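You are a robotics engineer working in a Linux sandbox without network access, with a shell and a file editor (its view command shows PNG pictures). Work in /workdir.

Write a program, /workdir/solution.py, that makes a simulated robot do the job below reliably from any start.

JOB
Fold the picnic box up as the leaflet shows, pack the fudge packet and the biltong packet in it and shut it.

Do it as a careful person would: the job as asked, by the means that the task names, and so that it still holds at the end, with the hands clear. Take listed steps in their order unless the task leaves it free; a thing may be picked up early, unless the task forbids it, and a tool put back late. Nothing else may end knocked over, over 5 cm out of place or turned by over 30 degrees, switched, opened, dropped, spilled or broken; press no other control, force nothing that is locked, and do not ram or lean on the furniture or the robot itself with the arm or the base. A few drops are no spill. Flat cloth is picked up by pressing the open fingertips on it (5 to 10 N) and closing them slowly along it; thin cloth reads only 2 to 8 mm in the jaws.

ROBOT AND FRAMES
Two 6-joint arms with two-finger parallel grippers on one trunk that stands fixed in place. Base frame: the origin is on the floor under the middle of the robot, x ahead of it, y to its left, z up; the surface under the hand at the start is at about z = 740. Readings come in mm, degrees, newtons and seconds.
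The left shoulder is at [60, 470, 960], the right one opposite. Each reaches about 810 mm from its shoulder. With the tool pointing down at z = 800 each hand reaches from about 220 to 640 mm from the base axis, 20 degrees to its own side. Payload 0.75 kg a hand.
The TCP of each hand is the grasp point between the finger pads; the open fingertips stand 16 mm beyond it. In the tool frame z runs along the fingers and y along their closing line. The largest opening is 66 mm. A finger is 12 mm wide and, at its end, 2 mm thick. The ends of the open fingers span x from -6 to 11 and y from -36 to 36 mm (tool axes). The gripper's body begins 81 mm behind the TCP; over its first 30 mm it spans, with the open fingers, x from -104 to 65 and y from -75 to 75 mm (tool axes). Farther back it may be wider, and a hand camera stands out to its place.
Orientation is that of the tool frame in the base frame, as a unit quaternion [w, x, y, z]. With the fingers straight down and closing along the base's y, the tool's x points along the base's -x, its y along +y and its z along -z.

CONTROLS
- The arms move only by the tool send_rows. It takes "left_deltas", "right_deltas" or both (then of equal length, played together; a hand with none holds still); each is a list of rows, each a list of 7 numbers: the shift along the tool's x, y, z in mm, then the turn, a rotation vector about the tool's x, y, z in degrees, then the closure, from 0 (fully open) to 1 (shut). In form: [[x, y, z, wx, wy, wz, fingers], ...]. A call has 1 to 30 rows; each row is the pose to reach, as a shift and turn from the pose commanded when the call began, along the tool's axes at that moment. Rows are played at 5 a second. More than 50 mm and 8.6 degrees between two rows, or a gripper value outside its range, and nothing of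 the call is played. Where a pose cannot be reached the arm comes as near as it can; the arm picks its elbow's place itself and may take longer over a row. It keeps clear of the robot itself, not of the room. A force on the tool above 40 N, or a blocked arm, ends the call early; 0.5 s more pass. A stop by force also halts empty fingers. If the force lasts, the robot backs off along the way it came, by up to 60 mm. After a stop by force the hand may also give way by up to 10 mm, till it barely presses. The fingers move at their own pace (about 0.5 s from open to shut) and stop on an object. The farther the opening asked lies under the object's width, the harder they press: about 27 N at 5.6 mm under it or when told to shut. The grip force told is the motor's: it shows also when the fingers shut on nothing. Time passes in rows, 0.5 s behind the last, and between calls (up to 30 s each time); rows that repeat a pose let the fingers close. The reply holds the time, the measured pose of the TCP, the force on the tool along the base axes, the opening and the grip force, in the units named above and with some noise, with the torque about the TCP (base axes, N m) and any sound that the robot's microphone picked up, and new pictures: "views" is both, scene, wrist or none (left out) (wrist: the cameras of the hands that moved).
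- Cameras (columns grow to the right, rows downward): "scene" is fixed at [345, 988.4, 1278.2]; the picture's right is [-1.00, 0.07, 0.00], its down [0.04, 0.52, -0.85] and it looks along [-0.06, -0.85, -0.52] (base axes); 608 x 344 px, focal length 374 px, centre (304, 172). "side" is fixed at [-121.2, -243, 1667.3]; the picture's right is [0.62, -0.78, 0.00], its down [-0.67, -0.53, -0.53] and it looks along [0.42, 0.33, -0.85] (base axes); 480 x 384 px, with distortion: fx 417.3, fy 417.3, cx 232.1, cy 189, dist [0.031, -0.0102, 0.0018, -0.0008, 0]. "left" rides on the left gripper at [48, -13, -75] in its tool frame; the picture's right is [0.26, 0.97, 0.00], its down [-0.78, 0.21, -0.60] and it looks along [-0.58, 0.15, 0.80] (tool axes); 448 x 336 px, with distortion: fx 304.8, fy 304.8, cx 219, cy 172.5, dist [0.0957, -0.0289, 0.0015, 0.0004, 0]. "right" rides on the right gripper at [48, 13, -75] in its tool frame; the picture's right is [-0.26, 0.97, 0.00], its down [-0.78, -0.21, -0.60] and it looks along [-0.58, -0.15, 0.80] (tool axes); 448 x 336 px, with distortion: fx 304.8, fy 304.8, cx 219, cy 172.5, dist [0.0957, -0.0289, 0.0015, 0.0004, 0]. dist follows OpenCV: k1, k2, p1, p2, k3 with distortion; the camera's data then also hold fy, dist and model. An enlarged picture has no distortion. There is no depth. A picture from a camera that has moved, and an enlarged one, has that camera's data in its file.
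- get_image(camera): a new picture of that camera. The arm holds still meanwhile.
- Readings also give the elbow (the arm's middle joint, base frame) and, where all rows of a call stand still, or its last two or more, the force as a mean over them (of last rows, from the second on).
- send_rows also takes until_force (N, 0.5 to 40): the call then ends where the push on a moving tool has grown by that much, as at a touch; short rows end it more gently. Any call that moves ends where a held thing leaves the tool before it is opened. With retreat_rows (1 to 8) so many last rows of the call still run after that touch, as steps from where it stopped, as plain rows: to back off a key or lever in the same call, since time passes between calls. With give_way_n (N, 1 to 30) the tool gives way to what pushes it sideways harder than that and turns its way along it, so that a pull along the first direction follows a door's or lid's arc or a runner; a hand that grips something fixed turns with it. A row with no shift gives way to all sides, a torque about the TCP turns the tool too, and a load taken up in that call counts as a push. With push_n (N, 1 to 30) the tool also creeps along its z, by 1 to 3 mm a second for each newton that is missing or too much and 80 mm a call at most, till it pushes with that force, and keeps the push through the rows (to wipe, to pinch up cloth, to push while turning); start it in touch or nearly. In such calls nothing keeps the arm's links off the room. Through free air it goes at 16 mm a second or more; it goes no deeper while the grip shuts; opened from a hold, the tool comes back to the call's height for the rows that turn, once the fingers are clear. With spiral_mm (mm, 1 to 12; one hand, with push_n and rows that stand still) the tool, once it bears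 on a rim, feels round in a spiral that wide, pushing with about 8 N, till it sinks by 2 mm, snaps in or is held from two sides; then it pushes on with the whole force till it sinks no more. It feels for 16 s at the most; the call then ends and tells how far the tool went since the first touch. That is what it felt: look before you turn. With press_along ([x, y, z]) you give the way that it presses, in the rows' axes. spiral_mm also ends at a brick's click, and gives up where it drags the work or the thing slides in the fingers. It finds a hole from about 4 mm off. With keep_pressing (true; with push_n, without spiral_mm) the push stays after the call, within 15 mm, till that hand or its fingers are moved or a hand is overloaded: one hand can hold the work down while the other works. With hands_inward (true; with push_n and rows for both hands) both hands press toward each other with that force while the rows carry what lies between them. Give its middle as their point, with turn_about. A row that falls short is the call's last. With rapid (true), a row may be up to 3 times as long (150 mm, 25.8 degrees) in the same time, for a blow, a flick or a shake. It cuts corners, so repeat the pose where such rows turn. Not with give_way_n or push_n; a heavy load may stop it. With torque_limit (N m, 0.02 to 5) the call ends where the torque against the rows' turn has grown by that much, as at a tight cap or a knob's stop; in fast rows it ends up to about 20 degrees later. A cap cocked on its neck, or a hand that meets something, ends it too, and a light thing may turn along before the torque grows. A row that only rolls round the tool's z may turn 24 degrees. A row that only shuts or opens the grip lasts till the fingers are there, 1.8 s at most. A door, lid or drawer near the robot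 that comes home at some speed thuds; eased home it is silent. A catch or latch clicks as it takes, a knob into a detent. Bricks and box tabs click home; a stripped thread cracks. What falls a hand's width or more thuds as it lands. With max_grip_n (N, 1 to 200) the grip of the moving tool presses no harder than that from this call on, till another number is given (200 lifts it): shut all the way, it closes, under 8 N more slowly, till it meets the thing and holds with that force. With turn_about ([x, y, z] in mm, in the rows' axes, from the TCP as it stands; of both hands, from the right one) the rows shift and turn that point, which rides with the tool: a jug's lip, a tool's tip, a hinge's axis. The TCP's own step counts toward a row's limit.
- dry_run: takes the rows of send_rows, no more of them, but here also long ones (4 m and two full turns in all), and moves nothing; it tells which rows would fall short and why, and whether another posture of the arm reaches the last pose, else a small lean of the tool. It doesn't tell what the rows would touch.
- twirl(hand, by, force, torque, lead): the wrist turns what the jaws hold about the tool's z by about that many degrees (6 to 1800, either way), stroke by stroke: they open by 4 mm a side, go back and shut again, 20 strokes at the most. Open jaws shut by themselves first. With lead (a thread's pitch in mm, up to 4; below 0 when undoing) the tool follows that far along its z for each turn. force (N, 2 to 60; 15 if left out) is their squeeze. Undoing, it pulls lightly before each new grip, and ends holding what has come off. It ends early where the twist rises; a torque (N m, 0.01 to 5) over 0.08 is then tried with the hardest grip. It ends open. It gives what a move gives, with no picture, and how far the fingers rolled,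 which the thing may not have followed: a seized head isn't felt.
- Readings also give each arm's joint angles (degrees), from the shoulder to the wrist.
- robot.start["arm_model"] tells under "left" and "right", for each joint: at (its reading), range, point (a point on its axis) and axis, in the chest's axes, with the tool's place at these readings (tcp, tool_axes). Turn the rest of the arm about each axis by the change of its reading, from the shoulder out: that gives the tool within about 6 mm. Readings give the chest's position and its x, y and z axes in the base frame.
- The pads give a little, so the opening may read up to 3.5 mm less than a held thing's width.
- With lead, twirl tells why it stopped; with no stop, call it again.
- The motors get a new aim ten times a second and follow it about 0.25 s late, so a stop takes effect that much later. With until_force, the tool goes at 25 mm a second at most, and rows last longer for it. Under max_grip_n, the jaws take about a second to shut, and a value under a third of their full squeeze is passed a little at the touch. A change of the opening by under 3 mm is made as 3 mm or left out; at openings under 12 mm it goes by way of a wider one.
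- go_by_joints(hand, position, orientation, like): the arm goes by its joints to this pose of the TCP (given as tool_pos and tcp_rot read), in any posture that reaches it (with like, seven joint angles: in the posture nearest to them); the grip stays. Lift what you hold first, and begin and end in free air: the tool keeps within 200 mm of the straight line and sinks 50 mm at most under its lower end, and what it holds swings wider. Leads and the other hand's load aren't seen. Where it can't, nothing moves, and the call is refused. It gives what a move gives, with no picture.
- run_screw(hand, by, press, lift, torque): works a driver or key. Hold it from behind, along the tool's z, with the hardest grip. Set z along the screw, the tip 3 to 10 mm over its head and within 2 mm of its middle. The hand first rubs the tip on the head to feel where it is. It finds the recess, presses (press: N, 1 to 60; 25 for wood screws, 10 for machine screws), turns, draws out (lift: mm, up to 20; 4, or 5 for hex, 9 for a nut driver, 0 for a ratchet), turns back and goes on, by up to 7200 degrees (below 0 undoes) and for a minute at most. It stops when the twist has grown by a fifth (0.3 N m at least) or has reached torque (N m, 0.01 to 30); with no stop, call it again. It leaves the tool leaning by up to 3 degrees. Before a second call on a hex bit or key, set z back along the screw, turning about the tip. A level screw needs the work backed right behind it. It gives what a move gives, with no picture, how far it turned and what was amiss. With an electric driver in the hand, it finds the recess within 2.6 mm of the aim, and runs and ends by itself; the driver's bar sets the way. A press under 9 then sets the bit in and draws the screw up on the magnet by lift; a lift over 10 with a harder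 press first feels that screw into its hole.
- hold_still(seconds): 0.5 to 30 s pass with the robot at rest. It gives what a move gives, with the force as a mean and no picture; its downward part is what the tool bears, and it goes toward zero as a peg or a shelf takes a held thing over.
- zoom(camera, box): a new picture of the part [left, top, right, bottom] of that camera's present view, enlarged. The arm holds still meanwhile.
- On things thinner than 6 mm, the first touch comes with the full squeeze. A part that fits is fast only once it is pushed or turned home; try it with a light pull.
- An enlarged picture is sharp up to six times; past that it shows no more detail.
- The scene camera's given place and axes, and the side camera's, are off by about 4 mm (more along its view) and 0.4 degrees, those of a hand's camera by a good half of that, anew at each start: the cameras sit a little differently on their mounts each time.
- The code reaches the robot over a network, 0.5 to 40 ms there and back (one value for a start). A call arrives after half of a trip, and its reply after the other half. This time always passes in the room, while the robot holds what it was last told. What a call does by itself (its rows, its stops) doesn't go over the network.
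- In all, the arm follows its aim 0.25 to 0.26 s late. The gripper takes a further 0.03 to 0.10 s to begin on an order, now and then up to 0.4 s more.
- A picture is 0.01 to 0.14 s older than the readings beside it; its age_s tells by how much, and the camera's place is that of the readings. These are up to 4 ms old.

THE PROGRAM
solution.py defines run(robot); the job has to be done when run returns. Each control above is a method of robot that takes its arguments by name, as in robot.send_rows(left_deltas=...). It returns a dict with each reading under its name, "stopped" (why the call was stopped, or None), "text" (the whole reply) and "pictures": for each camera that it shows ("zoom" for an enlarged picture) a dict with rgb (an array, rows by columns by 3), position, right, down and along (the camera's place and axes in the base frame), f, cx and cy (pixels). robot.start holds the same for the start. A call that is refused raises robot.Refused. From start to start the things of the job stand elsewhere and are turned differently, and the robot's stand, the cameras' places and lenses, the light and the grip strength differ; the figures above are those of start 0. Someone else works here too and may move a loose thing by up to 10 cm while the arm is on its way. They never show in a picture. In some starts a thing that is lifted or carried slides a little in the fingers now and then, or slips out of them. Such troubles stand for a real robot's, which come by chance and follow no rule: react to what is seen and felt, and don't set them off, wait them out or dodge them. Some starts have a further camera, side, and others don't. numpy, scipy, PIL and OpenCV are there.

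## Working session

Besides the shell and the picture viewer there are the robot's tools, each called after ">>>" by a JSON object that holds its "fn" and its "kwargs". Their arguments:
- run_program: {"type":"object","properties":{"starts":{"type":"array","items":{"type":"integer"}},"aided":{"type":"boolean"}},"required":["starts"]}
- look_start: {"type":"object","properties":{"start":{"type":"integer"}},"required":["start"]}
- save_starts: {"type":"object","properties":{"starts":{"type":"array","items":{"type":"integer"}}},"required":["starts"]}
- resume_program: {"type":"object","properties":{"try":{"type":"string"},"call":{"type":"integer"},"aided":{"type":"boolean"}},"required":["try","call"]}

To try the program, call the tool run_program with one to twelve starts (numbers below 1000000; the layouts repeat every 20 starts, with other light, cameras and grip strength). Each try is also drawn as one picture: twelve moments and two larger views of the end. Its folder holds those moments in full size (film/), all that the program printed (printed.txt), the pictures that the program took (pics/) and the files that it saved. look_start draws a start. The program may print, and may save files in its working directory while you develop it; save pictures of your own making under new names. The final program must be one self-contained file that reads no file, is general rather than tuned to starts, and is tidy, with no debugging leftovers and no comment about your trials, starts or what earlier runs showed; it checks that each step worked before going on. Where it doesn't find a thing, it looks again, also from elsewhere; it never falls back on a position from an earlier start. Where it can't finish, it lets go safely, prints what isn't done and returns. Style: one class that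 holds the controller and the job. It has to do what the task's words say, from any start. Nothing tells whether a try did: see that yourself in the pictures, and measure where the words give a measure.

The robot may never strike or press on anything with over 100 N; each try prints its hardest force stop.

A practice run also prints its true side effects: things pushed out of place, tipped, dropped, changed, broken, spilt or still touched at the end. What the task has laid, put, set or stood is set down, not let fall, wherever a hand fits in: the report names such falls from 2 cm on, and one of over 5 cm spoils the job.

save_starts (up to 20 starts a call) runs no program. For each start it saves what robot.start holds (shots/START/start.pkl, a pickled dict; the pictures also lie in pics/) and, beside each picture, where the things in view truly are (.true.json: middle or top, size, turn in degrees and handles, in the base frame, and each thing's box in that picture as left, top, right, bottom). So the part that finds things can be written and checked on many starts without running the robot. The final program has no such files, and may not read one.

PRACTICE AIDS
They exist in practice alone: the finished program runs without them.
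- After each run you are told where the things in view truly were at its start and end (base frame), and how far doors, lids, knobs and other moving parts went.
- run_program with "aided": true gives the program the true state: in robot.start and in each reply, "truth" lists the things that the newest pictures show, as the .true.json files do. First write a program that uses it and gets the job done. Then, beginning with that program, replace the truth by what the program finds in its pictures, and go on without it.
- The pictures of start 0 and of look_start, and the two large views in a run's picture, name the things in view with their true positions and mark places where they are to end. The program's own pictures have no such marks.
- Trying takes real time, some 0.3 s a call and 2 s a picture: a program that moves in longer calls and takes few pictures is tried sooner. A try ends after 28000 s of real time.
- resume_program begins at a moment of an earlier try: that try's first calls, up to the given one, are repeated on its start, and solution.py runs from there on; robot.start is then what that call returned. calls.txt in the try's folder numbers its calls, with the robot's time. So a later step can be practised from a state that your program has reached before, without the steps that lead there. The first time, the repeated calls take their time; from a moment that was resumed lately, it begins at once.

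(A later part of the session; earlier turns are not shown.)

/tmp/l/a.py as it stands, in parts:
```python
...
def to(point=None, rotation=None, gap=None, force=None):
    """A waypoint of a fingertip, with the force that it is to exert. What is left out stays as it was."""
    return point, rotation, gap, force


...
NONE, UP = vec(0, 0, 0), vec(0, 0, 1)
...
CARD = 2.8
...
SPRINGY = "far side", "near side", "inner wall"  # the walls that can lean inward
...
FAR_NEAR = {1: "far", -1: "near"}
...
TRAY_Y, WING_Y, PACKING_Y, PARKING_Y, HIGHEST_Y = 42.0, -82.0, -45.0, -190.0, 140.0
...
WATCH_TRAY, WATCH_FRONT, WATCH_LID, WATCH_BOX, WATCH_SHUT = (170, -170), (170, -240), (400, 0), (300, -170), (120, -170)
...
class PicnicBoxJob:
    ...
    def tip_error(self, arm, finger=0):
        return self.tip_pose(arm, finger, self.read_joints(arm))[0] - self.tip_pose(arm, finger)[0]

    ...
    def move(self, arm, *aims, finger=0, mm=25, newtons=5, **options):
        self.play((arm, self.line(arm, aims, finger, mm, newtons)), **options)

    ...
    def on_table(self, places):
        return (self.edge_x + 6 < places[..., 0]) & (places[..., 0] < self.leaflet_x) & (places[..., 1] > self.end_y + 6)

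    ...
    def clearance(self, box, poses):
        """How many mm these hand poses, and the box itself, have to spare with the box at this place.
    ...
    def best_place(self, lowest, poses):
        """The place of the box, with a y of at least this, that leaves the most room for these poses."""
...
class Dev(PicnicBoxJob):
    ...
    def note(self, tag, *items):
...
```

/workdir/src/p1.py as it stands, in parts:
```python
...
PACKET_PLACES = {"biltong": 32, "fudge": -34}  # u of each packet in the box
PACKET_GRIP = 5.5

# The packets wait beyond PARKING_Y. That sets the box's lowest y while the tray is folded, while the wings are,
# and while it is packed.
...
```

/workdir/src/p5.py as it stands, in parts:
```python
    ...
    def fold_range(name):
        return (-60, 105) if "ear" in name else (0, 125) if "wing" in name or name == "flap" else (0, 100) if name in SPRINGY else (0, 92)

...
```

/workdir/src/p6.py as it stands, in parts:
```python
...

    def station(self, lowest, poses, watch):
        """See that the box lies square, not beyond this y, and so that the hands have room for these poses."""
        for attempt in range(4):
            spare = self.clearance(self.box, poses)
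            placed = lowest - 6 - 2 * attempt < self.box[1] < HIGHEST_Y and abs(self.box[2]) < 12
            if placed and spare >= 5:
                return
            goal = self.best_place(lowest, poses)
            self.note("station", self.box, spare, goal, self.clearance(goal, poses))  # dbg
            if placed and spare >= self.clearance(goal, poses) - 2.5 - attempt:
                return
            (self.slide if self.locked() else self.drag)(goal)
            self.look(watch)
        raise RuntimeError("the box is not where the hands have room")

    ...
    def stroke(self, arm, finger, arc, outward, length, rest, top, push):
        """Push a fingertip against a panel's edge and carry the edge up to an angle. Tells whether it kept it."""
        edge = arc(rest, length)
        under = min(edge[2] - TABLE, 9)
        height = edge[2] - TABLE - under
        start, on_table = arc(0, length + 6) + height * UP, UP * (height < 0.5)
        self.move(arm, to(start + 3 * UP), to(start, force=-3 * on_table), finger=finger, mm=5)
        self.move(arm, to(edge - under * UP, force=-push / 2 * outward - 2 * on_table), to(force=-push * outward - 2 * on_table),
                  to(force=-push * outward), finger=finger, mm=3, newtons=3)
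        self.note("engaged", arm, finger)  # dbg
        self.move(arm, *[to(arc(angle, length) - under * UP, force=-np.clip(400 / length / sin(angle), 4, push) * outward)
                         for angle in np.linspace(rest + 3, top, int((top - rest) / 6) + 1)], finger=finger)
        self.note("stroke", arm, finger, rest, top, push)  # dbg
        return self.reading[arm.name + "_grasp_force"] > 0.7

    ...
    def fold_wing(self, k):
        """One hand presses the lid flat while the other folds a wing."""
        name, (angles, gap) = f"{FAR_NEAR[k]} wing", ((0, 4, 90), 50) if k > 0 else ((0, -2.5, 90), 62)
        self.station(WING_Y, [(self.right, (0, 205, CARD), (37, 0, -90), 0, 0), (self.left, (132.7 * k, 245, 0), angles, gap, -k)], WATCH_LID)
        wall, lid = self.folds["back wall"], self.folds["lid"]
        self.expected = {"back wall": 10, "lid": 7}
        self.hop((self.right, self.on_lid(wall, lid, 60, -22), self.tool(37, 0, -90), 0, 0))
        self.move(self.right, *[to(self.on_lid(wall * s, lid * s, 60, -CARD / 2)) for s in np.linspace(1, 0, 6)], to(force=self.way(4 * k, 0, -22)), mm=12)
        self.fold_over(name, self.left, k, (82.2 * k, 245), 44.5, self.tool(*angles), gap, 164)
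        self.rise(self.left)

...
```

```bash
cd /workdir; for s in 7 5; do echo "== $s"; awk -F'[][]' '$2>=333 && $2<=480' runs/057_start$s/out.txt | grep -E "TROUBLE|STEP|stroke|gripped|look ok|back up" | sed 's/fs:9. ns:9. fbe:9. nbe:9. ffe:9. nfe:9. fw:9. wt:8. iw:9.//' | cut -c1-200 | head -32; done
```

```text
== 7
[333] look ok [329.6 50.4 -2.8] err [-0.1 -0.9 -0.3] fbe:-3 | true fs:91 ns:90 fbe:101 nbe:101 ffe:90 nfe:90 fw:90 wt:80 iw:99
[333] t=594 real=1925 STEP fold the back wall and the flap | fs:91 ns:90 fbe:101 nbe:101 ffe:90 nfe:90 fw:90 wt:80 iw:99 [0.1 0.9 0.3]
[335] look ok [328.2 51.7 -2.8] err [-1.4 0.4 -0.3] fbe:-3 | true fs:91 ns:90 fbe:101 nbe:101 ffe:90 nfe:90 fw:90 wt:80 iw:99
[345] t=616 stroke 0 40 5 L + [-0.2 304.3 140.6] - [-0.9 256.2 154.1] err [-1.1 -8.8 0.9] F [-0.6 0.8 -1.8] gap 50.0 gf 0.0 | fs:91 ns:90 fbe:101 nbe:101 ffe:90 nfe:90 fw:90 wt:80 iw:99 [0.4 -1.4 0.3]
[349] t=625 stroke 0 40 6 L + [-2.1 305.9 140.1] - [-2.9 257.8 153.7] err [-1.4 -7.2 0.4] F [-0.6 0.8 -1.9] gap 50.0 gf 0.0 | fs:91 ns:90 fbe:101 nbe:101 ffe:90 nfe:90 fw:90 wt:80 iw:99 [0.4 -1.4 -0.0
[351] t=630 TROUBLE the lid slips off the finger | fs:91 ns:90 fbe:101 nbe:101 ffe:90 nfe:90 fw:90 wt:80 iw:99 [0.4 -1.4 -0.0]
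[361] look ok [326.8 46.7 -3.0] err [-0.8 1.4 -0.1] fbe:-3 fl:3 | true fs:91 ns:90 fbe:101 nbe:101 ffe:90 nfe:90 fw:90 wt:80 iw:99
[372] t=664 flap gripped L + [1.0 301.0 112.1] - [1.0 301.0 112.1] err [1.2 0.3 0.2] F [-1.9 -1.0 1.6] gap 0.0 gf 25.8 | fs:91 ns:90 fbe:101 nbe:101 ffe:90 nfe:90 fw:90 wt:80 iw:99 [0.8 -1.4 0.1]
[373] t=664 TROUBLE the flap is not between the fingers | fs:91 ns:90 fbe:101 nbe:101 ffe:90 nfe:90 fw:90 wt:80 iw:99 [0.8 -1.4 0.1]
[379] look ok [326.3 42.0 -2.9] err [-1.4 0.7 -0.1] fbe:-3 fw:-3 | true fs:91 ns:90 fbe:101 nbe:101 ffe:90 nfe:90 fw:90 wt:80 iw:99
[389] t=695 flap gripped L + [-0.7 301.4 110.3] - [-0.7 301.4 110.3] err [0.1 1.5 -1.6] F [-3.1 -1.2 1.5] gap 0.0 gf 25.9 | fs:91 ns:90 fbe:101 nbe:101 ffe:90 nfe:90 fw:90 wt:80 iw:99 [1.4 -0.7 0.1]
[390] t=695 TROUBLE the flap is not between the fingers | fs:91 ns:90 fbe:101 nbe:101 ffe:90 nfe:90 fw:90 wt:80 iw:99 [1.4 -0.7 0.1]
[396] look ok [325.5 37.9 -2.9] err [-1.2 1.6 -0.1] fbe:-3 fw:-3 bw:3 fl:3 | true fs:91 ns:90 fbe:101 nbe:101 ffe:90 nfe:90 fw:90 wt:80 iw:99
[405] t=724 flap gripped L + [-3.9 303.0 110.2] - [-3.9 303.0 110.2] err [-0.8 1.1 -1.8] F [-2.8 -0.9 0.3] gap 0.0 gf 25.8 | fs:91 ns:90 fbe:101 nbe:101 ffe:90 nfe:90 fw:90 wt:80 iw:99 fl:11 [0.2 -2.6
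[406] t=724 TROUBLE the flap is not between the fingers | fs:91 ns:90 fbe:101 nbe:101 ffe:90 nfe:90 fw:90 wt:80 iw:99 fl:11 [0.2 -2.6 -0.5]
[412] look ok [324.2 32.2 -3.3] err [-0.5 1.0 0.1] fbe:-3 | true fs:91 ns:90 fbe:101 nbe:101 ffe:90 nfe:90 fw:90 wt:80 iw:99 fl:11
[424] t=756 flap gripped L + [1.2 299.6 111.6] - [1.2 298.5 113.0] err [1.1 -0.1 0.3] F [-0.6 -0.8 -0.2] gap 1.8 gf 33.0 | fs:91 ns:90 fbe:101 nbe:101 ffe:90 nfe:90 fw:90 wt:80 iw:99 bw:20 l:11 fl:8 [
[426] t=762 back up L + [2.0 96.4 237.9] - [1.9 94.6 237.9] err [0.2 3.8 -5.9] F [-3.3 5.6 -8.9] gap 1.8 gf 32.2 | fs:91 ns:90 fbe:101 nbe:101 ffe:90 nfe:90 fw:90 wt:80 iw:99 bw:84 l:6 [-0.5 0.0 0.8]
[435] look ok [322.6 32.0 -3.0] err [-1.2 -0.2 -0.2] fbe:-3 | true fs:91 ns:90 fbe:101 nbe:101 ffe:90 nfe:90 fw:90 wt:80 iw:99 bw:22 fl:67
[435] t=780 real=2529 STEP clear the working area | fs:91 ns:90 fbe:101 nbe:101 ffe:90 nfe:90 fw:90 wt:80 iw:99 bw:22 fl:67 [1.2 0.2 0.2]
[437] t=786 real=2543 STEP fold the far wing | fs:91 ns:90 fbe:101 nbe:101 ffe:90 nfe:90 fw:90 wt:80 iw:99 bw:22 fl:67 [1.2 0.2 0.2]
[439] look ok [322.9 31.7 -3.0] err [-0.9 -0.6 -0.2] fbe:-3 | true fs:91 ns:90 fbe:101 nbe:101 ffe:90 nfe:90 fw:90 wt:80 iw:99 bw:22 fl:67
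[454] look ok [298.3 -81.2 -2.7] err [-1.1 -1.3 0.1] fbe:-3 | true fs:91 ns:90 fbe:101 nbe:101 ffe:90 nfe:90 fw:90 wt:81 iw:98 bw:19 fl:67
[468] t=838 stroke 0 40 10 L + [62.2 239.8 36.2] - [113.3 239.5 32.3] err [-4.0 1.0 3.4] F [13.0 -1.2 1.6] gap 51.2 gf 4.2 | fs:91 ns:90 fbe:101 nbe:101 ffe:90 nfe:90 fw:90 wt:81 iw:98 bw:17 fwg:48 fl
[472] t=844 stroke 12 60 5 L + [47.5 239.6 29.5] - [97.7 239.4 24.9] err [-7.7 0.9 -5.3] F [7.0 -3.0 -3.9] gap 50.4 gf 1.7 | fs:91 ns:90 fbe:101 nbe:101 ffe:90 nfe:90 fw:90 wt:81 iw:98 bw:17 fwg:68 fl
[480] look ok [298.4 -81.1 -2.9] err [-1.0 -1.2 -0.1] fbe:-3 | true fs:91 ns:90 fbe:101 nbe:101 ffe:90 nfe:90 fw:90 wt:81 iw:98 bw:19 fwg:95 fl:67
[480] t=862 real=2771 STEP fold the near wing | fs:91 ns:90 fbe:101 nbe:101 ffe:90 nfe:90 fw:90 wt:81 iw:98 bw:19 fwg:95 fl:67 [1.0 1.2 0.1]
== 5
[339] look ok [336.2 46.2 -0.2] err [-0.2 -0.3 0.2] fbe:6 ffe:6 nfe:6 fw:3 | true fs:88 ns:88 fbe:93 nbe:101 ffe:93 nfe:94 fw:31
[370] look ok [340.1 48.1 0.5] err [0.8 -0.4 0.3] fbe:5 | true fs:90 ns:90 fbe:93 nbe:101 ffe:90 nfe:90 fw:90 wt:80 iw:99
[370] t=634 real=2008 STEP fold the back wall and the flap | fs:90 ns:90 fbe:93 nbe:101 ffe:90 nfe:90 fw:90 wt:80 iw:99 [-0.8 0.4 -0.3]
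[372] look ok [339.7 48.3 0.3] err [0.4 -0.3 0.2] fbe:5 | true fs:90 ns:90 fbe:93 nbe:101 ffe:90 nfe:90 fw:90 wt:80 iw:99
[383] t=657 stroke 0 40 5 L + [0.9 309.7 140.2] - [0.4 261.7 153.3] err [-0.3 -2.6 0.5] F [-0.8 -0.3 -2.3] gap 49.7 gf 0.1 | fs:90 ns:90 fbe:93 nbe:101 ffe:90 nfe:90 fw:90 wt:80 iw:99 [-0.4 -0.7 0.1]
[388] t=666 TROUBLE stopped in row 7 (right hand): the force on the tool passed its limit at 40 N (the readings are from after the stop); the commanded pose is now the measured one | fs:90 ns:90 fbe:9
[396] look ok [338.4 44.9 0.2] err [0.1 0.3 0.0] fbe:5 | true fs:90 ns:90 fbe:93 nbe:101 ffe:90 nfe:90 fw:90 wt:80 iw:99
[408] t=698 flap gripped L + [3.0 300.8 113.3] - [3.0 300.8 113.3] err [2.1 0.2 1.3] F [0.2 -0.0 0.9] gap 0.0 gf 25.4 | fs:90 ns:90 fbe:93 nbe:101 ffe:90 nfe:90 fw:90 wt:80 iw:99 [-1.1 -1.3 -0.0]
[409] t=698 TROUBLE the flap is not between the fingers | fs:90 ns:90 fbe:93 nbe:101 ffe:90 nfe:90 fw:90 wt:80 iw:99 [-1.1 -1.3 -0.0]
[415] look ok [337.5 41.4 0.3] err [0.2 0.9 0.1] fbe:5 fl:4 | true fs:90 ns:90 fbe:93 nbe:101 ffe:90 nfe:90 fw:90 wt:80 iw:99
[424] t=727 flap gripped L + [-1.2 300.5 112.3] - [-1.2 300.5 112.3] err [-1.8 -0.6 0.4] F [-1.7 -0.6 0.7] gap 0.0 gf 26.1 | fs:90 ns:90 fbe:93 nbe:101 ffe:90 nfe:90 fw:90 wt:80 iw:99 [-1.2 -1.9 -0.1]
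[425] t=727 TROUBLE the flap is not between the fingers | fs:90 ns:90 fbe:93 nbe:101 ffe:90 nfe:90 fw:90 wt:80 iw:99 [-1.2 -1.9 -0.1]
[431] look ok [336.9 36.6 0.3] err [0.7 0.1 0.1] fbe:5 fl:4 | true fs:90 ns:90 fbe:93 nbe:101 ffe:90 nfe:90 fw:90 wt:80 iw:99
[444] t=759 flap gripped L + [-0.0 301.7 109.4] - [-0.0 301.7 109.4] err [0.4 -0.6 -2.5] F [0.3 -1.1 1.3] gap 0.0 gf 25.6 | fs:90 ns:90 fbe:93 nbe:101 ffe:90 nfe:90 fw:90 wt:80 iw:99 fl:10 [-1.7 -3.1 
[445] t=759 TROUBLE the flap is not between the fingers | fs:90 ns:90 fbe:93 nbe:101 ffe:90 nfe:90 fw:90 wt:80 iw:99 fl:10 [-1.7 -3.1 -0.4]
[451] look ok [335.4 31.4 -0.1] err [0.2 0.9 0.1] fbe:5 | true fs:90 ns:90 fbe:93 nbe:101 ffe:90 nfe:90 fw:90 wt:80 iw:99 fl:10
[465] t=791 flap gripped L + [2.1 299.9 111.6] - [2.1 298.8 113.1] err [2.3 0.3 0.4] F [1.3 -1.5 -0.5] gap 1.9 gf 33.3 | fs:90 ns:90 fbe:93 nbe:101 ffe:90 nfe:90 fw:90 wt:80 iw:99 bw:19 l:11 fl:8 [-0.
[467] t=797 back up L + [3.4 93.7 237.9] - [3.3 91.8 237.8] err [0.8 2.2 -5.9] F [-3.6 5.2 -11.1] gap 1.9 gf 32.9 | fs:90 ns:90 fbe:93 nbe:101 ffe:90 nfe:90 fw:90 wt:80 iw:99 bw:85 l:6 [-1.2 1.1 0.9]
[476] look ok [334.2 32.7 0.5] err [0.1 0.1 0.0] fbe:5 wt:3 | true fs:90 ns:90 fbe:93 nbe:101 ffe:90 nfe:90 fw:90 wt:80 iw:99 bw:21 fl:67
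[476] t=815 real=2577 STEP clear the working area | fs:90 ns:90 fbe:93 nbe:101 ffe:90 nfe:90 fw:90 wt:80 iw:99 bw:21 fl:67 [-0.1 -0.1 -0.0]
[478] t=821 real=2591 STEP fold the far wing | fs:90 ns:90 fbe:93 nbe:101 ffe:90 nfe:90 fw:90 wt:80 iw:99 bw:21 fl:67 [-0.1 -0.1 -0.0]
[480] look ok [334.3 32.4 0.5] err [0.2 -0.2 0.1] fbe:4 wt:3 | true fs:90 ns:90 fbe:93 nbe:101 ffe:90 nfe:90 fw:90 wt:80 iw:99 bw:21 fl:67
```

```bash
cd /workdir; python3 dev/calls.py 057_start5 374 390 220; cat dev/calls.py | head -30; cat dev/build
```

```text
374 send {'r': 4}  L [337.2 445.2 940.2] F[ 2.   1.2 -0.3] g66 R [339.2 104.7 754. ] F[-2.5 -5.   1.7] g0 
375 send {'r': 1}  L [337.1 445.2 940.2] F[ 2.5  1.6 -0.7] g66 R [339.5 107.3 753.4] F[-2.1 -4.2  1.5] g0 
376 send {'r': 7}  L [337.1 445.3 940.1] F[ 3.6  0.6 -1. ] g66 R [339.4 108.5 743.1] F[ 4.2  7.4 19.1] g0 
377 send {'l': 15}  L [337.  393.3 837.3] F[ 4.1 -0.4 -1.6] g50 R [339.3 108.2 743.1] F[ 2.9  5.2 18.5] g0 
378 send {'l': 5}  L [336.  392.7 755.4] F[ 0.6 -0.5  1.2] g50 R [339.1 108.1 743.1] F[ 3.9  4.3 19.2] g0 
379 send {'l': 1}  L [339.  394.6 754.7] F[-3.1 -0.7  2.5] g50 R [339.1 108.  743.1] F[ 3.6  4.4 18.8] g0 
380 send {'l': 1}  L [337.9 394.7 755.4] F[-1.6  0.5 -2.7] g50 R [339.1 108.  743.1] F[ 3.4  3.5 19.1] g0 
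381 send {'l': 3}  L [339.5 391.6 747.4] F[ 0.8 -0.   1.4] g50 R [339.1 107.8 743.2] F[ 2.6  4.1 18.6] g0 
382 send {'l': 4}  L [337.2 384.1 746.8] F[-1.8  5.6 -0.2] g50 R [339.  107.5 743.1] F[ 3.2  3.4 19.6] g0 
383 send {'l': 7}  L [337.6 333.2 886.8] F[-0.8 -0.3 -2.3] g50 R [338.9 107.3 743.1] F[ 3.2  3.4 19.4] g0 
384 send {'l': 19}  L [337.5 392.6 758.1] F[ 1.3 -0.3  1.8] g50 R [338.8 107.1 743.1] F[ 2.5  1.9 20. ] g0 
385 send {'l': 3}  L [333.9 392.1 746.4] F[1.1 0.9 1.8] g50 R [338.8 107.1 743.1] F[ 2.2  3.  20.1] g0 
386 send {'l': 6}  L [333.  383.  747.5] F[-5.   6.7 -0.7] g51 R [338.8 106.9 742.9] F[ 1.1  0.4 20. ] g0 
387 send {'l': 7}  L [338.7 357.  855. ] F[ 0.1 -1.1  1.8] g50 R [338.2 107.6 746.6] F[-1.4 -1.7  1.2] g0 STOP
389 send {'r': 1}  L [338.2 356.5 854.5] F[ 1.1 -0.3  2.1] g50 R [340.8 111.9 758.4] F[ 1.2  2.4 -2.6] g0 
390 send {'r': 2}  L [338.1 356.7 854.4] F[-0.  -0.8  2.3] g50 R [340.8 113.6 760. ] F[ 2.2  4.4 -2.5] g14 
import sys,pickle,numpy as np
sys.path.insert(0,'/workdir/dev'); from st import *
run,a,b=sys.argv[1],int(sys.argv[2]),int(sys.argv[3])
G,J,log=load(run,-1)
box=None
for e in log:
    if e['kind']=='look' and 'true' in e: box=e['true'][0]
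    if e['kind']=='call' and a<=e['n']<=b:
        r=e['reply']; J.reading=r; s=''
        for arm in J.arms:
            p,R=J.true_pose(arm,J.read_joints(arm)); t=(p+R@J.tip()-J.at(0,0,0,box))@G['rz'](box[2]) if len(sys.argv)<5 else p+R@J.tip()
            s+=f" {arm.name[0].upper()} {t} F{np.array(r[arm.name+'_force'])@G['rz'](box[2])} g{r[arm.name+'_finger_gap']:.0f}"
        print(e['n'],e['control'][:4],{k[0]:len(v) for k,v in e['args'].items() if 'deltas' in k},s,'STOP' if r.get('stopped') else '')
#!/usr/bin/env python3
# build final | dev [NAME=VALUE ...] [resume RUN INDEX]
import sys,re,pickle,glob,py_compile
def source(dev):
    s=''.join(open(f).read().rstrip('\n')+'\n\n' for f in sorted(glob.glob('/workdir/src/p?.py'))).rstrip('\n')+'\n'
    if dev: return s+open('/workdir/dev/devjob.py').read()
    return ''.join(l for l in s.splitlines(True) if not l.rstrip().endswith('# dbg'))
if __name__=='__main__':
    a=sys.argv[2:]; s=source(sys.argv[1]=='dev')
    if 'resume' in a:
        i=a.index('resume'); e=next(e for e in pickle.load(open(f'/workdir/runs/{a[i+1]}/log.pkl','rb')) if e['kind']=='state' and e['index']==int(a[i+2])); s+=f'RESUME={e["state"]!r}\n'; print('resume at call',e['n'],e['step']); del a[i:i+3]
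    s+=''.join(x+'\n' for x in a)
    open('/workdir/solution.py','w').write(s); py_compile.compile('/workdir/solution.py',doraise=True); print(len(s.splitlines()),'lines')
```

```bash
cd /workdir; cat dev/ed.py; cat dev/devjob.py | cut -c1-220
```

```text
import glob
def rep(a,b,n=1):
    hits=[(f,open(f).read()) for f in sorted(glob.glob('/workdir/src/p?.py'))+['/workdir/dev/devjob.py']]
    c=sum(s.count(a) for f,s in hits); assert c==n,(c,a)
    for f,s in hits:
        if a in s: open(f,'w').write(s.replace(a,b))
def cut(a,b,new):
    "replace from a up to (not including) b"
    hits=[(f,s) for f in sorted(glob.glob('/workdir/src/p?.py'))+['/workdir/dev/devjob.py'] for s in [open(f).read()] if a in s]; assert len(hits)==1 and hits[0][1].count(a)==1,a
    f,s=hits[0]; i=s.index(a); j=s.index(b,i+1) if b else len(s); open(f,'w').write(s[:i]+new+s[j:])

# ---------------- development wrapper ----------------
import pickle, time, traceback, base64, zlib
OVERRIDE = True
RESUME = None
STOP_AT = None
SHOTS = {"trouble", "gave up", "over", "pinched", "scooped", "up", "pinch", "flap gripped", "ajar", "flap bent", "flap in", "lid pressed", "set down"}
def true_name(n):
    n = n.replace("far ", "right ").replace("near ", "left ").replace(" wing", " lid wing")
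    return "picnic box " + ("lid flap" if n == "flap" else n)
SHORT = {n: "".join(w[0] for w in n.split()) for n in PANELS} | {"far wing": "fwg", "near wing": "nwg", "flap": "fl"}
def fmt(x):
    if isinstance(x, np.ndarray): return "[" + " ".join(f"{v:.1f}" for v in x.ravel()) + "]"
    if isinstance(x, (float, np.floating)): return f"{x:.1f}"
    if isinstance(x, (tuple, list)): return "(" + " ".join(fmt(v) for v in x) + ")"
    return str(x)
def angles(f): return " ".join(f"{SHORT[n]}:{a:.0f}" for n, a in f.items() if abs(a) > 1.5)
class Dev(PicnicBoxJob):
    def __init__(self, robot):
        self.out = open(globals().get("OUT", "out.txt"), "w"); self.log = []; self.truth = {}; self.fresh = set(); self.n = 0; self.gauge = vec(0, 0, 0); self.t0 = time.time(); self.done = 0; self.step_name = ""
        self.robot = robot
        if RESUME:
            self.__dict__.update(pickle.loads(zlib.decompress(base64.b64decode(RESUME)))); self.left, self.right = self.arms; self.left.trim = self.right.trim = np.zeros(6)
        else: super().__init__(robot)
        self.absorb(robot.start)
    def absorb(self, r):
        self.fresh = set()
        for t in r.get("truth") or []:
            old = self.truth.get(t["name"])
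            if old and "centre" in t and ("packet" in t["name"] or t["name"] == "picnic box") and norm(vec(*t["centre"]) - old["centre"]) > 6:
                self.say(f"      moved {t['name']} {old['centre']} {old['yaw']} -> {t['centre']} {t['yaw']} tilt {t['tilt']}")
            self.truth[t["name"]] = t; self.fresh.add(t["name"])
    def say(self, *a): print(*a, file=self.out, flush=True)
    def call(self, control, **arguments):
        self.n += 1
        r = super().call(control, **arguments); self.absorb(r)
        self.log.append(dict(kind="call", n=self.n, control=control, args={k: np.float32(v) if "deltas" in k else v for k, v in arguments.items()}, cmd=[a.command for a in self.arms], reply={k: v for k, v in r.items() if
        if r.get("stopped"): self.say(f"[{self.n}] STOP", r["stopped"])
        if r.get("heard"): self.say(f"[{self.n}] heard", r["heard"])
        return r
    def tight(self, arm, ahead):
        P = self.hand_points(arm, arm.q); h = P[:, 2] - TABLE; leaf = np.maximum(self.leaflet_x + LEAFLET_LEAN * h - P[:, 0], h - LEAFLET_HEIGHT).min()
        if (ahead > 2 or leaf < 3) and getattr(self, "said", None) != (self.n, ahead > 2, ahead > 5): self.said = self.n, ahead > 2, ahead > 5; self.say(f"[{self.n}] guard {arm.name} shelf {ahead} leaflet {leaf:.0f}")
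    def gauged(self, p):
        return vec(*(rz(self.gauge[2]) @ vec(p[0] - 380, p[1] - 50, 0))[:2] + (380, 50) + self.gauge[:2], p[2] + self.gauge[2])
    def true_box(self, gauged=True):
        t = self.truth["picnic box"]; p = vec(*t["centre"][:2], t["yaw"])
        a, b = ("picnic box " + n for n in ("front wall", "back wall"))
        if {a, b} <= self.fresh and "pivot" in self.truth[a]:
            d = vec(*self.truth[b]["pivot"]) - self.truth[a]["pivot"]; p[2] = np.clip(atan2(-d[0], d[1]), p[2] - .5, p[2] + .5)
        return self.gauged(p) if gauged else p
    def true_folds(self): return {n: self.truth[true_name(n)]["now"] if true_name(n) in self.truth else 0. for n in self.folds}
    def shot(self, tag):
        try: self.shot2(tag)
        except Exception as e: self.say("shot failed", repr(e))
    def shot2(self, tag):
        if not self.truth or self.box is None: return
        if "rb" in globals(): return self.robot.shot(tag)
        cam = self.scene; ray = np.array([cam["right"], cam["down"], cam["along"]]) @ (self.at(0, 30, 50) - cam["position"]); u, v = self.project(cam, ray); r = 230 * cam["f"] / ray[2]
        H, W = cam["shape"][:2]; box = [max(0, u - r), max(0, v - r * .7), min(W, u + r), min(H, v + r * .7)]
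        try: rep = self.robot.zoom(camera="scene", box=[float(x) for x in box])
        except self.robot.Refused as e: return self.say("zoom refused", e)
        self.n += 1; self.absorb(rep)
        self.log.append(dict(kind="shot", n=self.n, tag=tag, step=self.step_name, jpg=cv2.imencode(".jpg", rep["pictures"]["zoom"]["rgb"][..., ::-1])[1]))
    def note(self, tag, *items):
        if tag in SHOTS: self.shot(tag)
        s = []
        if items and isinstance(items[0], SimpleNamespace):
            arm = items[0]; r = self.reading; g = r[arm.name + "_finger_gap"]; box = self.true_box() if self.truth else self.box
            p, R = self.true_pose(arm, self.read_joints(arm)); inv = lambda x: (x - self.at(0, 0, 0, box)) @ rz(box[2])
            s = [arm.name[0].upper(), "+", fmt(inv(p + R @ self.tip(1, g))), "-", fmt(inv(p + R @ self.tip(-1, g))), "err", fmt(self.tip_error(arm, items[1]) @ rz(box[2])), "F", fmt(vec(*r[arm.name + "_force"]) @ rz(box[
            items = items[2:]
        if tag == "packet" and items[0] + " packet" in self.truth:
            t = self.truth[items[0] + " packet"]; e = items[1] - self.gauged(vec(*t["centre"][:2], t["yaw"])); e[2] = (e[2] + 90) % 180 - 90; s = ["ERR", fmt(e), "z", t["centre"][2], "tilt", t["tilt"]]
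        extra = ["|", angles(self.true_folds()), fmt(self.true_box() - self.box)] if self.truth and self.box is not None and tag not in ("fit", "missing", "packet", "calibrate", "engaged") else []
        self.say(f"[{self.n}] t={self.reading['time']:.0f}" + (f" real={time.time() - self.t0:.0f}" if tag == "step" else ""), tag.upper() if tag in ("step", "trouble", "gave up") else tag, *map(fmt, items), *s, *extra)
        if tag == "step":
            self.step_name = items[0]
            state = {k: v for k, v in self.__dict__.items() if k not in ("out", "log", "robot", "t0", "left", "right", "views", "surveys", "reading")}
            state.update(views=[], watched=None, reading={k: v for k, v in self.reading.items() if k != "pictures"},
                         surveys=[SimpleNamespace(box=S.box, sights=[SimpleNamespace(**{**vars(x), "view": SimpleNamespace(arm=x.view.arm, q=x.view.q)}) for x in S.sights]) for S in self.surveys])
            self.log.append(dict(kind="state", n=self.n, step=items[0], index=self.done, state=base64.b64encode(zlib.compress(pickle.dumps(state))).decode())); self.done += 1
            if STOP_AT is not None and self.done > STOP_AT: raise KeyboardInterrupt
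    def steps(self): return super().steps()[self.done:]
    def survey(self):
        if not RESUME: super().survey(); self.say("table", self.leaflet_x, self.edge_x, self.end_y)
    def rezero(self, arm):
        if not (RESUME and self.step_name and not any(e["kind"] == "state" for e in self.log)): super().rezero(arm)
    def view_of(self, arm, picture):
        view = super().view_of(arm, picture); view.index = len(self.log)
        self.log.append(dict(kind="view", n=self.n, step=self.step_name, arm=arm.name, q=view.q, fix=arm.fix.copy(), mount=arm.mount, green=arm.green, gap=self.reading[arm.name + "_finger_gap"],
                             lens={k: v for k, v in picture.items() if k != "rgb"}, png=cv2.imencode(".png", picture["rgb"])[1], truth=dict(self.truth), fresh=set(self.fresh), gauge=self.gauge.copy(),
                             box=self.box, folds=dict(self.folds), packets=dict(self.packets), table=(self.leaflet_x, self.edge_x, self.end_y), caller=traceback.extract_stack()[-2].name))
        return view
    def calibrate(self, views):
        ok = super().calibrate(views); self.log.append(dict(kind="calibrate", n=self.n, views=[v.index for v in views], ok=ok))
        if ok and self.truth:
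            self.gauge = vec(0, 0, 0); self.gauge[2] = self.box[2] - self.true_box()[2]; self.gauge[:2] = (self.box - self.true_box())[:2]
        self.say("calibrated", ok, "gauge", fmt(self.gauge), "L", fmt(self.left.fix), "R", fmt(self.right.fix))
        return ok
    def read_box(self, views):
        entry = dict(kind="look", new=True, n=self.n, step=self.step_name, views=[v.index for v in views], box=self.box, folds=dict(self.folds), expected=dict(self.expected), clicked=self.clicked, creased=set(self.crease
        ok = super().read_box(views); entry.update(ok=ok, got=(self.box, dict(self.folds)))
        if self.truth:
            box, folds = self.true_box(), self.true_folds(); entry.update(true=(box, folds), fresh=set(self.fresh)); e = self.box - box; d = {n: self.folds[n] - folds[n] for n in folds}
            bad = ok and (norm(e[:2]) > 5 or abs(e[2]) > 2 or max(abs(x) - 8 * ("ear" in n) for n, x in d.items()) > 12)
            self.say(f"[{self.n}] look", "BAD" if bad else "ok" if ok else "FAILED", fmt(self.box), "err", fmt(e), angles({n: x for n, x in d.items() if abs(x) > 2.5}) if ok else "", "| true", angles(folds))
            if bad and OVERRIDE: self.box, self.folds = (box if norm(e[:2]) > 5 or abs(e[2]) > 2 else self.box), {n: folds[n] if abs(d[n]) > 12 else self.folds[n] for n in folds}
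        else: self.say(f"[{self.n}] look", ok, fmt(self.box), angles(self.folds))
        return ok
    def look(self, watch):
        try: super().look(watch)
        except RuntimeError as e:
            if not (OVERRIDE and self.truth and "made out" in str(e)): raise
            self.say("OVERRIDE"); self.box, self.folds, self.expected, self.watched = self.true_box(), self.true_folds(), {}, watch
def run(robot):
    job = Dev(robot)
    if not RESUME and "scene" in robot.start["pictures"]:
        cam = robot.start["pictures"]["scene"]; job.scene = {k: v for k, v in cam.items() if k != "rgb"} | {"shape": cam["rgb"].shape}
    try: job.run()
    except KeyboardInterrupt: pass
    except Exception: traceback.print_exc(file=job.out)
    finally:
        try:
            job.say("END", f"t={job.reading['time']:.0f} real={time.time() - job.t0:.0f}")
            if job.truth:
                job.shot("end"); b = job.true_box(False)
                job.say("END", angles(job.true_folds()), *[fmt((vec(*job.truth[n + ' packet']['centre']) - job.at(0, 0, 0, b)) @ rz(b[2])) for n in PACKETS if n + ' packet' in job.truth])
        finally:
            job.out.flush(); pickle.dump(job.log, open(globals().get("LOG", "log.pkl"), "wb"))
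    return job
```

```bash
cd /workdir; cat > /tmp/e.py <<'EOF'
import sys; sys.path.insert(0,'dev'); from ed import *
cut('''        self.move(arm, to(start + 3 * UP), to(start, force=-3 * on_table), finger=finger, mm=5)''','''        self.note("engaged"''','''        self.move(arm, to(start + 3 * UP), to(start, force=-8 * on_table), finger=finger, mm=5)
        self.note("touch", arm, finger)  # dbg
        if on_table.any():
            under += np.clip(2.5 - self.tip_error(arm, finger)[2], 0, 6)
        self.move(arm, to(edge - under * UP, force=-push / 2 * outward - 2 * on_table), to(force=-push * outward - 2 * on_table),
                  to(force=-push * outward), finger=finger, mm=3, newtons=4)
''')
rep('''"packet", "calibrate", "engaged")''','''"packet", "calibrate", "engaged", "touch")''')
rep('''    def station(self, lowest, poses, watch):''','''    def roomy(self, lowest, options):
        """The first of these lists of poses that has room at some place of the box, or else the last."""
        return next((poses for poses in options if self.clearance(self.best_place(lowest, poses), poses) >= 6), options[-1])

    def station(self, lowest, poses, watch):''')
cut('''        name, (angles, gap) = f"{FAR_NEAR[k]} wing"''','''        wall, lid = self.folds["back wall"], self.folds["lid"]
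        self.expected = {"back wall": 10''','''        name, held = f"{FAR_NEAR[k]} wing", (self.right, (0, 205, CARD), (37, 0, -90), 0, 0)
        poses = self.roomy(WING_Y, [[held, (self.left, (132.7 * k, 245, 0), (0, roll * k, 90), 50 if k > 0 else 62, -k)] for roll in ROLLS])
        self.station(WING_Y, poses, WATCH_LID)
        angles, gap = poses[1][2:4]
        self.note("roll", angles)  # dbg
''')
rep('''PACKET_GRIP = 5.5
''','''PACKET_GRIP = 5.5
ROLLS = 8, 6, 4, 2.5  # tilts of the jaws that keep one fingertip above the card while the other is on the table
''')
rep('''(0, 100) if name in SPRINGY else (0, 92)''','''(0, 100) if name in SPRINGY else (-10, 92) if name == "lid" else (0, 92)''')
EOF
python3 /tmp/e.py; dev/build dev OVERRIDE=False STOP_AT=15 'ROLLS=(2.5,)' resume 057_start2 14; grep -h "^table" runs/057_start*/out.txt
```

```text
resume at call 447 fold the near wing
1679 lines
table 476.0 127.0 -349.0
table 576.0 218.0 -347.0
table 576.0 219.0 -442.0
table 543.0 175.0 -453.0
table 532.0 173.0 -444.0
table 527.0 167.0 -346.0
table 588.0 229.0 -297.0
table 584.0 225.0 -248.0
table 532.0 175.0 -297.0
table 530.0 169.0 -252.0
table 537.0 178.0 -295.0
table 482.0 135.0 -394.0
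```

>>> {"fn": "resume_program", "kwargs": {"try": "057_start2", "call": 447, "aided": true}}

```text
start 2: the program ran to its end; ended at 870 s after 37 calls; force stops 0; side effects: none; picture: runs/058_start2/film.png
truly, at the start (base frame, mm): picnic box middle [382.0, 243.0, 741.0], turned 18.0 degrees; fudge packet middle [344.0, -33.0, 751.0], turned -106.0 degrees; picnic box inside top [382.0, 245.0, 743.0], turned 18.0 degrees; biltong packet middle [508.0, -43.0, 751.0], turned -108.0 degrees; picnic box left front ear middle [310.0, 97.0, 741.0], turned to -0.0 degrees (shut 90.0, open 0.0); picnic box inner wall middle [436.0, 74.0, 741.0], turned to -0.0 degrees (shut 90.0, open 0.0); picnic box wall top middle [427.0, 102.0, 741.0], turned to -0.0 degrees (shut 90.0, open 0.0); picnic box right side middle [490.0, 277.0, 741.0], turned to -0.0 degrees (shut 90.0, open 0.0); picnic box right back ear middle [455.0, 389.0, 741.0], turned to 0.0 degrees (shut 90.0, open 0.0); picnic box front wall middle [418.0, 130.0, 741.0], turned to -0.0 degrees (shut 90.0, open 0.0); picnic box back wall middle [347.0, 356.0, 741.0], turned to -0.0 degrees (shut 90.0, open 0.0); picnic box leaflet middle [672.0, 412.0, 873.0], turned -90.0 degrees; picnic box right front ear middle [526.0, 165.0, 741.0], turned to -0.0 degrees (shut 90.0, open 0.0); picnic box left side middle [275.0, 209.0, 741.0], turned to 0.0 degrees (shut 90.0, open 0.0); picnic box left back ear middle [239.0, 321.0, 741.0], turned to 0.0 degrees (shut 90.0, open 0.0); picnic box right lid wing middle [410.0, 498.0, 741.0], turned to 0.0 degrees (shut 90.0, open 0.0)
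truly, at the end (base frame, mm): picnic box middle [360.0, -82.0, 741.0], turned -1.0 degrees; fudge packet middle [347.0, -221.0, 751.0], turned -180.0 degrees; picnic box inside top [360.0, -81.0, 743.0], turned -1.0 degrees; biltong packet middle [494.0, -226.0, 751.0], turned 180.0 degrees; picnic box lid flap middle [366.0, 231.0, 821.0], turned to 65.3 degrees (shut 90.0, open 0.0); picnic box wall top middle [359.0, -171.0, 795.0], turned to 81.7 degrees (shut 90.0, open 0.0); picnic box inner wall middle [359.0, -167.0, 769.0], turned to 97.5 degrees (shut 90.0, open 0.0); picnic box front wall middle [359.0, -174.0, 768.0], turned to 89.5 degrees (shut 90.0, open 0.0); picnic box right side middle [446.0, -84.0, 768.0], turned to 91.4 degrees (shut 90.0, open 0.0); picnic box left side middle [274.0, -81.0, 768.0], turned to 90.4 degrees (shut 90.0, open 0.0); picnic box right front ear middle [416.0, -172.0, 767.0], turned to 89.6 degrees (shut 90.0, open 0.0); picnic box left front ear middle [302.0, -170.0, 768.0], turned to 89.6 degrees (shut 90.0, open 0.0); picnic box right back ear middle [418.0, 3.0, 767.0], turned to 93.1 degrees (shut 90.0, open 0.0); picnic box left back ear middle [305.0, 5.0, 768.0], turned to 93.3 degrees (shut 90.0, open 0.0); picnic box back wall middle [362.0, 36.0, 746.0], turned to 9.7 degrees (shut 90.0, open 0.0); picnic box left lid wing middle [283.0, 144.0, 796.0], turned to 92.5 degrees (shut 90.0, open 0.0)
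truly, parts that move: picnic box left front ear turns from 90 (shut) to 0 (open) degrees: -0 at the start, -78.9 to 172 on the way, 89.6 at the end; picnic box inner wall turns from 90 (shut) to 0 (open) degrees: -0 at the start, -1.4 to 109.4 on the way, 97.5 at the end; picnic box wall top turns from 90 (shut) to 0 (open) degrees: -0 at the start, -0 to 98.2 on the way, 81.7 at the end; picnic box right side turns from 90 (shut) to 0 (open) degrees: -0 at the start, -0 to 161.2 on the way, 91.4 at the end; picnic box right back ear turns from 90 (shut) to 0 (open) degrees: 0 at the start, -78.9 to 172 on the way, 93.1 at the end; picnic box front wall turns from 90 (shut) to 0 (open) degrees: -0 at the start, -0 to 90.8 on the way, 89.5 at the end; picnic box back wall turns from 90 (shut) to 0 (open) degrees: -0 at the start, -0.1 to 75 on the way, 9.7 at the end; picnic box right front ear turns from 90 (shut) to 0 (open) degrees: -0 at the start, -78.9 to 172 on the way, 89.6 at the end
```

```bash
cd /workdir; grep -v "^ *moved" runs/058_start2/out.txt | sed 's/fs:9. ns:9. fbe:9. nbe:9. ffe:9. nfe:9. fw:9. wt:8. iw:9.//' | cut -c1-200
```

```text
[447] t=803 real=0 STEP fold the near wing |  bw:10 l:7 fwg:94 fl:65 [-0.3 2.1 -0.1]
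[449] t=806 fit [316.5 -83.5 0.1] 292 0.0 0.0 [0.5 0.6 0.1] ()
[449] look ok [316.5 -83.5 0.1] err [0.3 -1.4 0.1] fbe:5 nbe:6 fl:5 | true  bw:10 l:7 fwg:94 fl:65
[449] t=806 station [316.5 -83.5 0.1] -49.8 [370.0 -82.0 -1.0] 6.0 |  bw:10 l:7 fwg:94 fl:65 [-0.3 1.4 -0.1]
[450] t=810 missing 0.0
[451] t=812 missing 0.0
[460] t=827 fit [367.1 -82.2 -0.9] 485 0.0 0.0 [0.3 0.5 0.1] ()
[460] look ok [367.1 -82.2 -0.9] err [-1.1 -0.3 -0.4] fbe:5 nbe:5 fl:5 | true  bw:10 l:7 fwg:94 fl:65
[460] t=827 station [367.1 -82.2 -0.9] 3.4 [370.0 -82.0 -1.0] 6.0 |  bw:10 l:7 fwg:94 fl:65 [1.1 0.3 0.4]
[460] t=827 roll (0 -2.5 90) |  bw:10 l:7 fwg:94 fl:65 [1.1 0.3 0.4]
[461] t=829 missing 0.0
[462] t=831 missing 0.0
[469] t=842 touch L + [-132.5 246.8 -2.3] - [-70.7 246.5 0.4] err [-1.3 3.3 -2.3] F [-1.8 1.5 7.3] gap 61.9 gf 0.0
[470] t=844 engaged L + [-125.5 244.1 -2.3] - [-61.5 243.5 0.6] err [0.9 0.6 2.5] F [-15.6 4.6 2.5] gap 64.1 gf 7.7
[471] t=846 stroke 0 40 10 L + [-120.2 243.7 20.1] - [-56.4 243.2 22.8] err [-3.5 0.2 -4.0] F [-14.5 1.1 -1.1] gap 63.8 gf 7.0 |  bw:10 l:3 fwg:94 nwg:30 fl:65 [0.1 2.3 0.3]
[472] t=848 released |  bw:10 l:3 fwg:94 nwg:10 fl:65 [0.1 2.3 0.3]
[473] t=849 touch L + [-132.4 246.4 -2.4] - [-70.9 246.4 0.3] err [-1.3 2.9 -2.6] F [-1.3 1.0 9.1] gap 61.6 gf 0.0
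[474] t=850 engaged L + [-125.0 242.4 -0.3] - [-62.0 242.3 2.5] err [0.1 -1.1 4.6] F [-10.1 5.9 3.6] gap 63.0 gf 4.4
[475] t=853 stroke 12 60 5 L + [-116.0 242.3 21.4] - [-52.4 241.2 23.2] err [-11.0 -1.1 -3.6] F [-12.7 2.8 0.3] gap 63.6 gf 5.8 |  bw:10 l:3 fwg:94 nwg:41 fl:65 [0.1 2.3 0.3]
[476] t=856 high 1.0 7.0 |  bw:10 l:3 fwg:94 nwg:159 fl:65 [0.1 2.3 0.3]
[478] t=860 over L + [-47.8 242.1 12.9] - [-29.3 242.2 13.8] err [2.7 -0.7 -1.7] F [-3.0 0.8 3.9] gap 18.5 gf 1.0 |  bw:10 l:3 fwg:94 nwg:160 fl:65 [0.1 2.3 0.0]
[483] t=870 fit [365.5 -82.5 -1.1] 545 0.0 34.2 [0.3 0.4 0.1] (8.5 8.2 92.0)
[483] look ok [365.5 -82.5 -1.1] err [-0.7 -0.5 -0.2] fbe:5 nbe:5 fl:5 | true  bw:10 l:6 fwg:94 nwg:92 fl:65
[483] t=870 real=254 STEP lift the lid off the table |  bw:10 l:6 fwg:94 nwg:92 fl:65 [0.7 0.5 0.2]
END t=870 real=254
END  bw:10 l:6 fwg:94 nwg:92 fl:65 [136.3 -141.8 11.0] [-10.7 -139.2 11.0]
```

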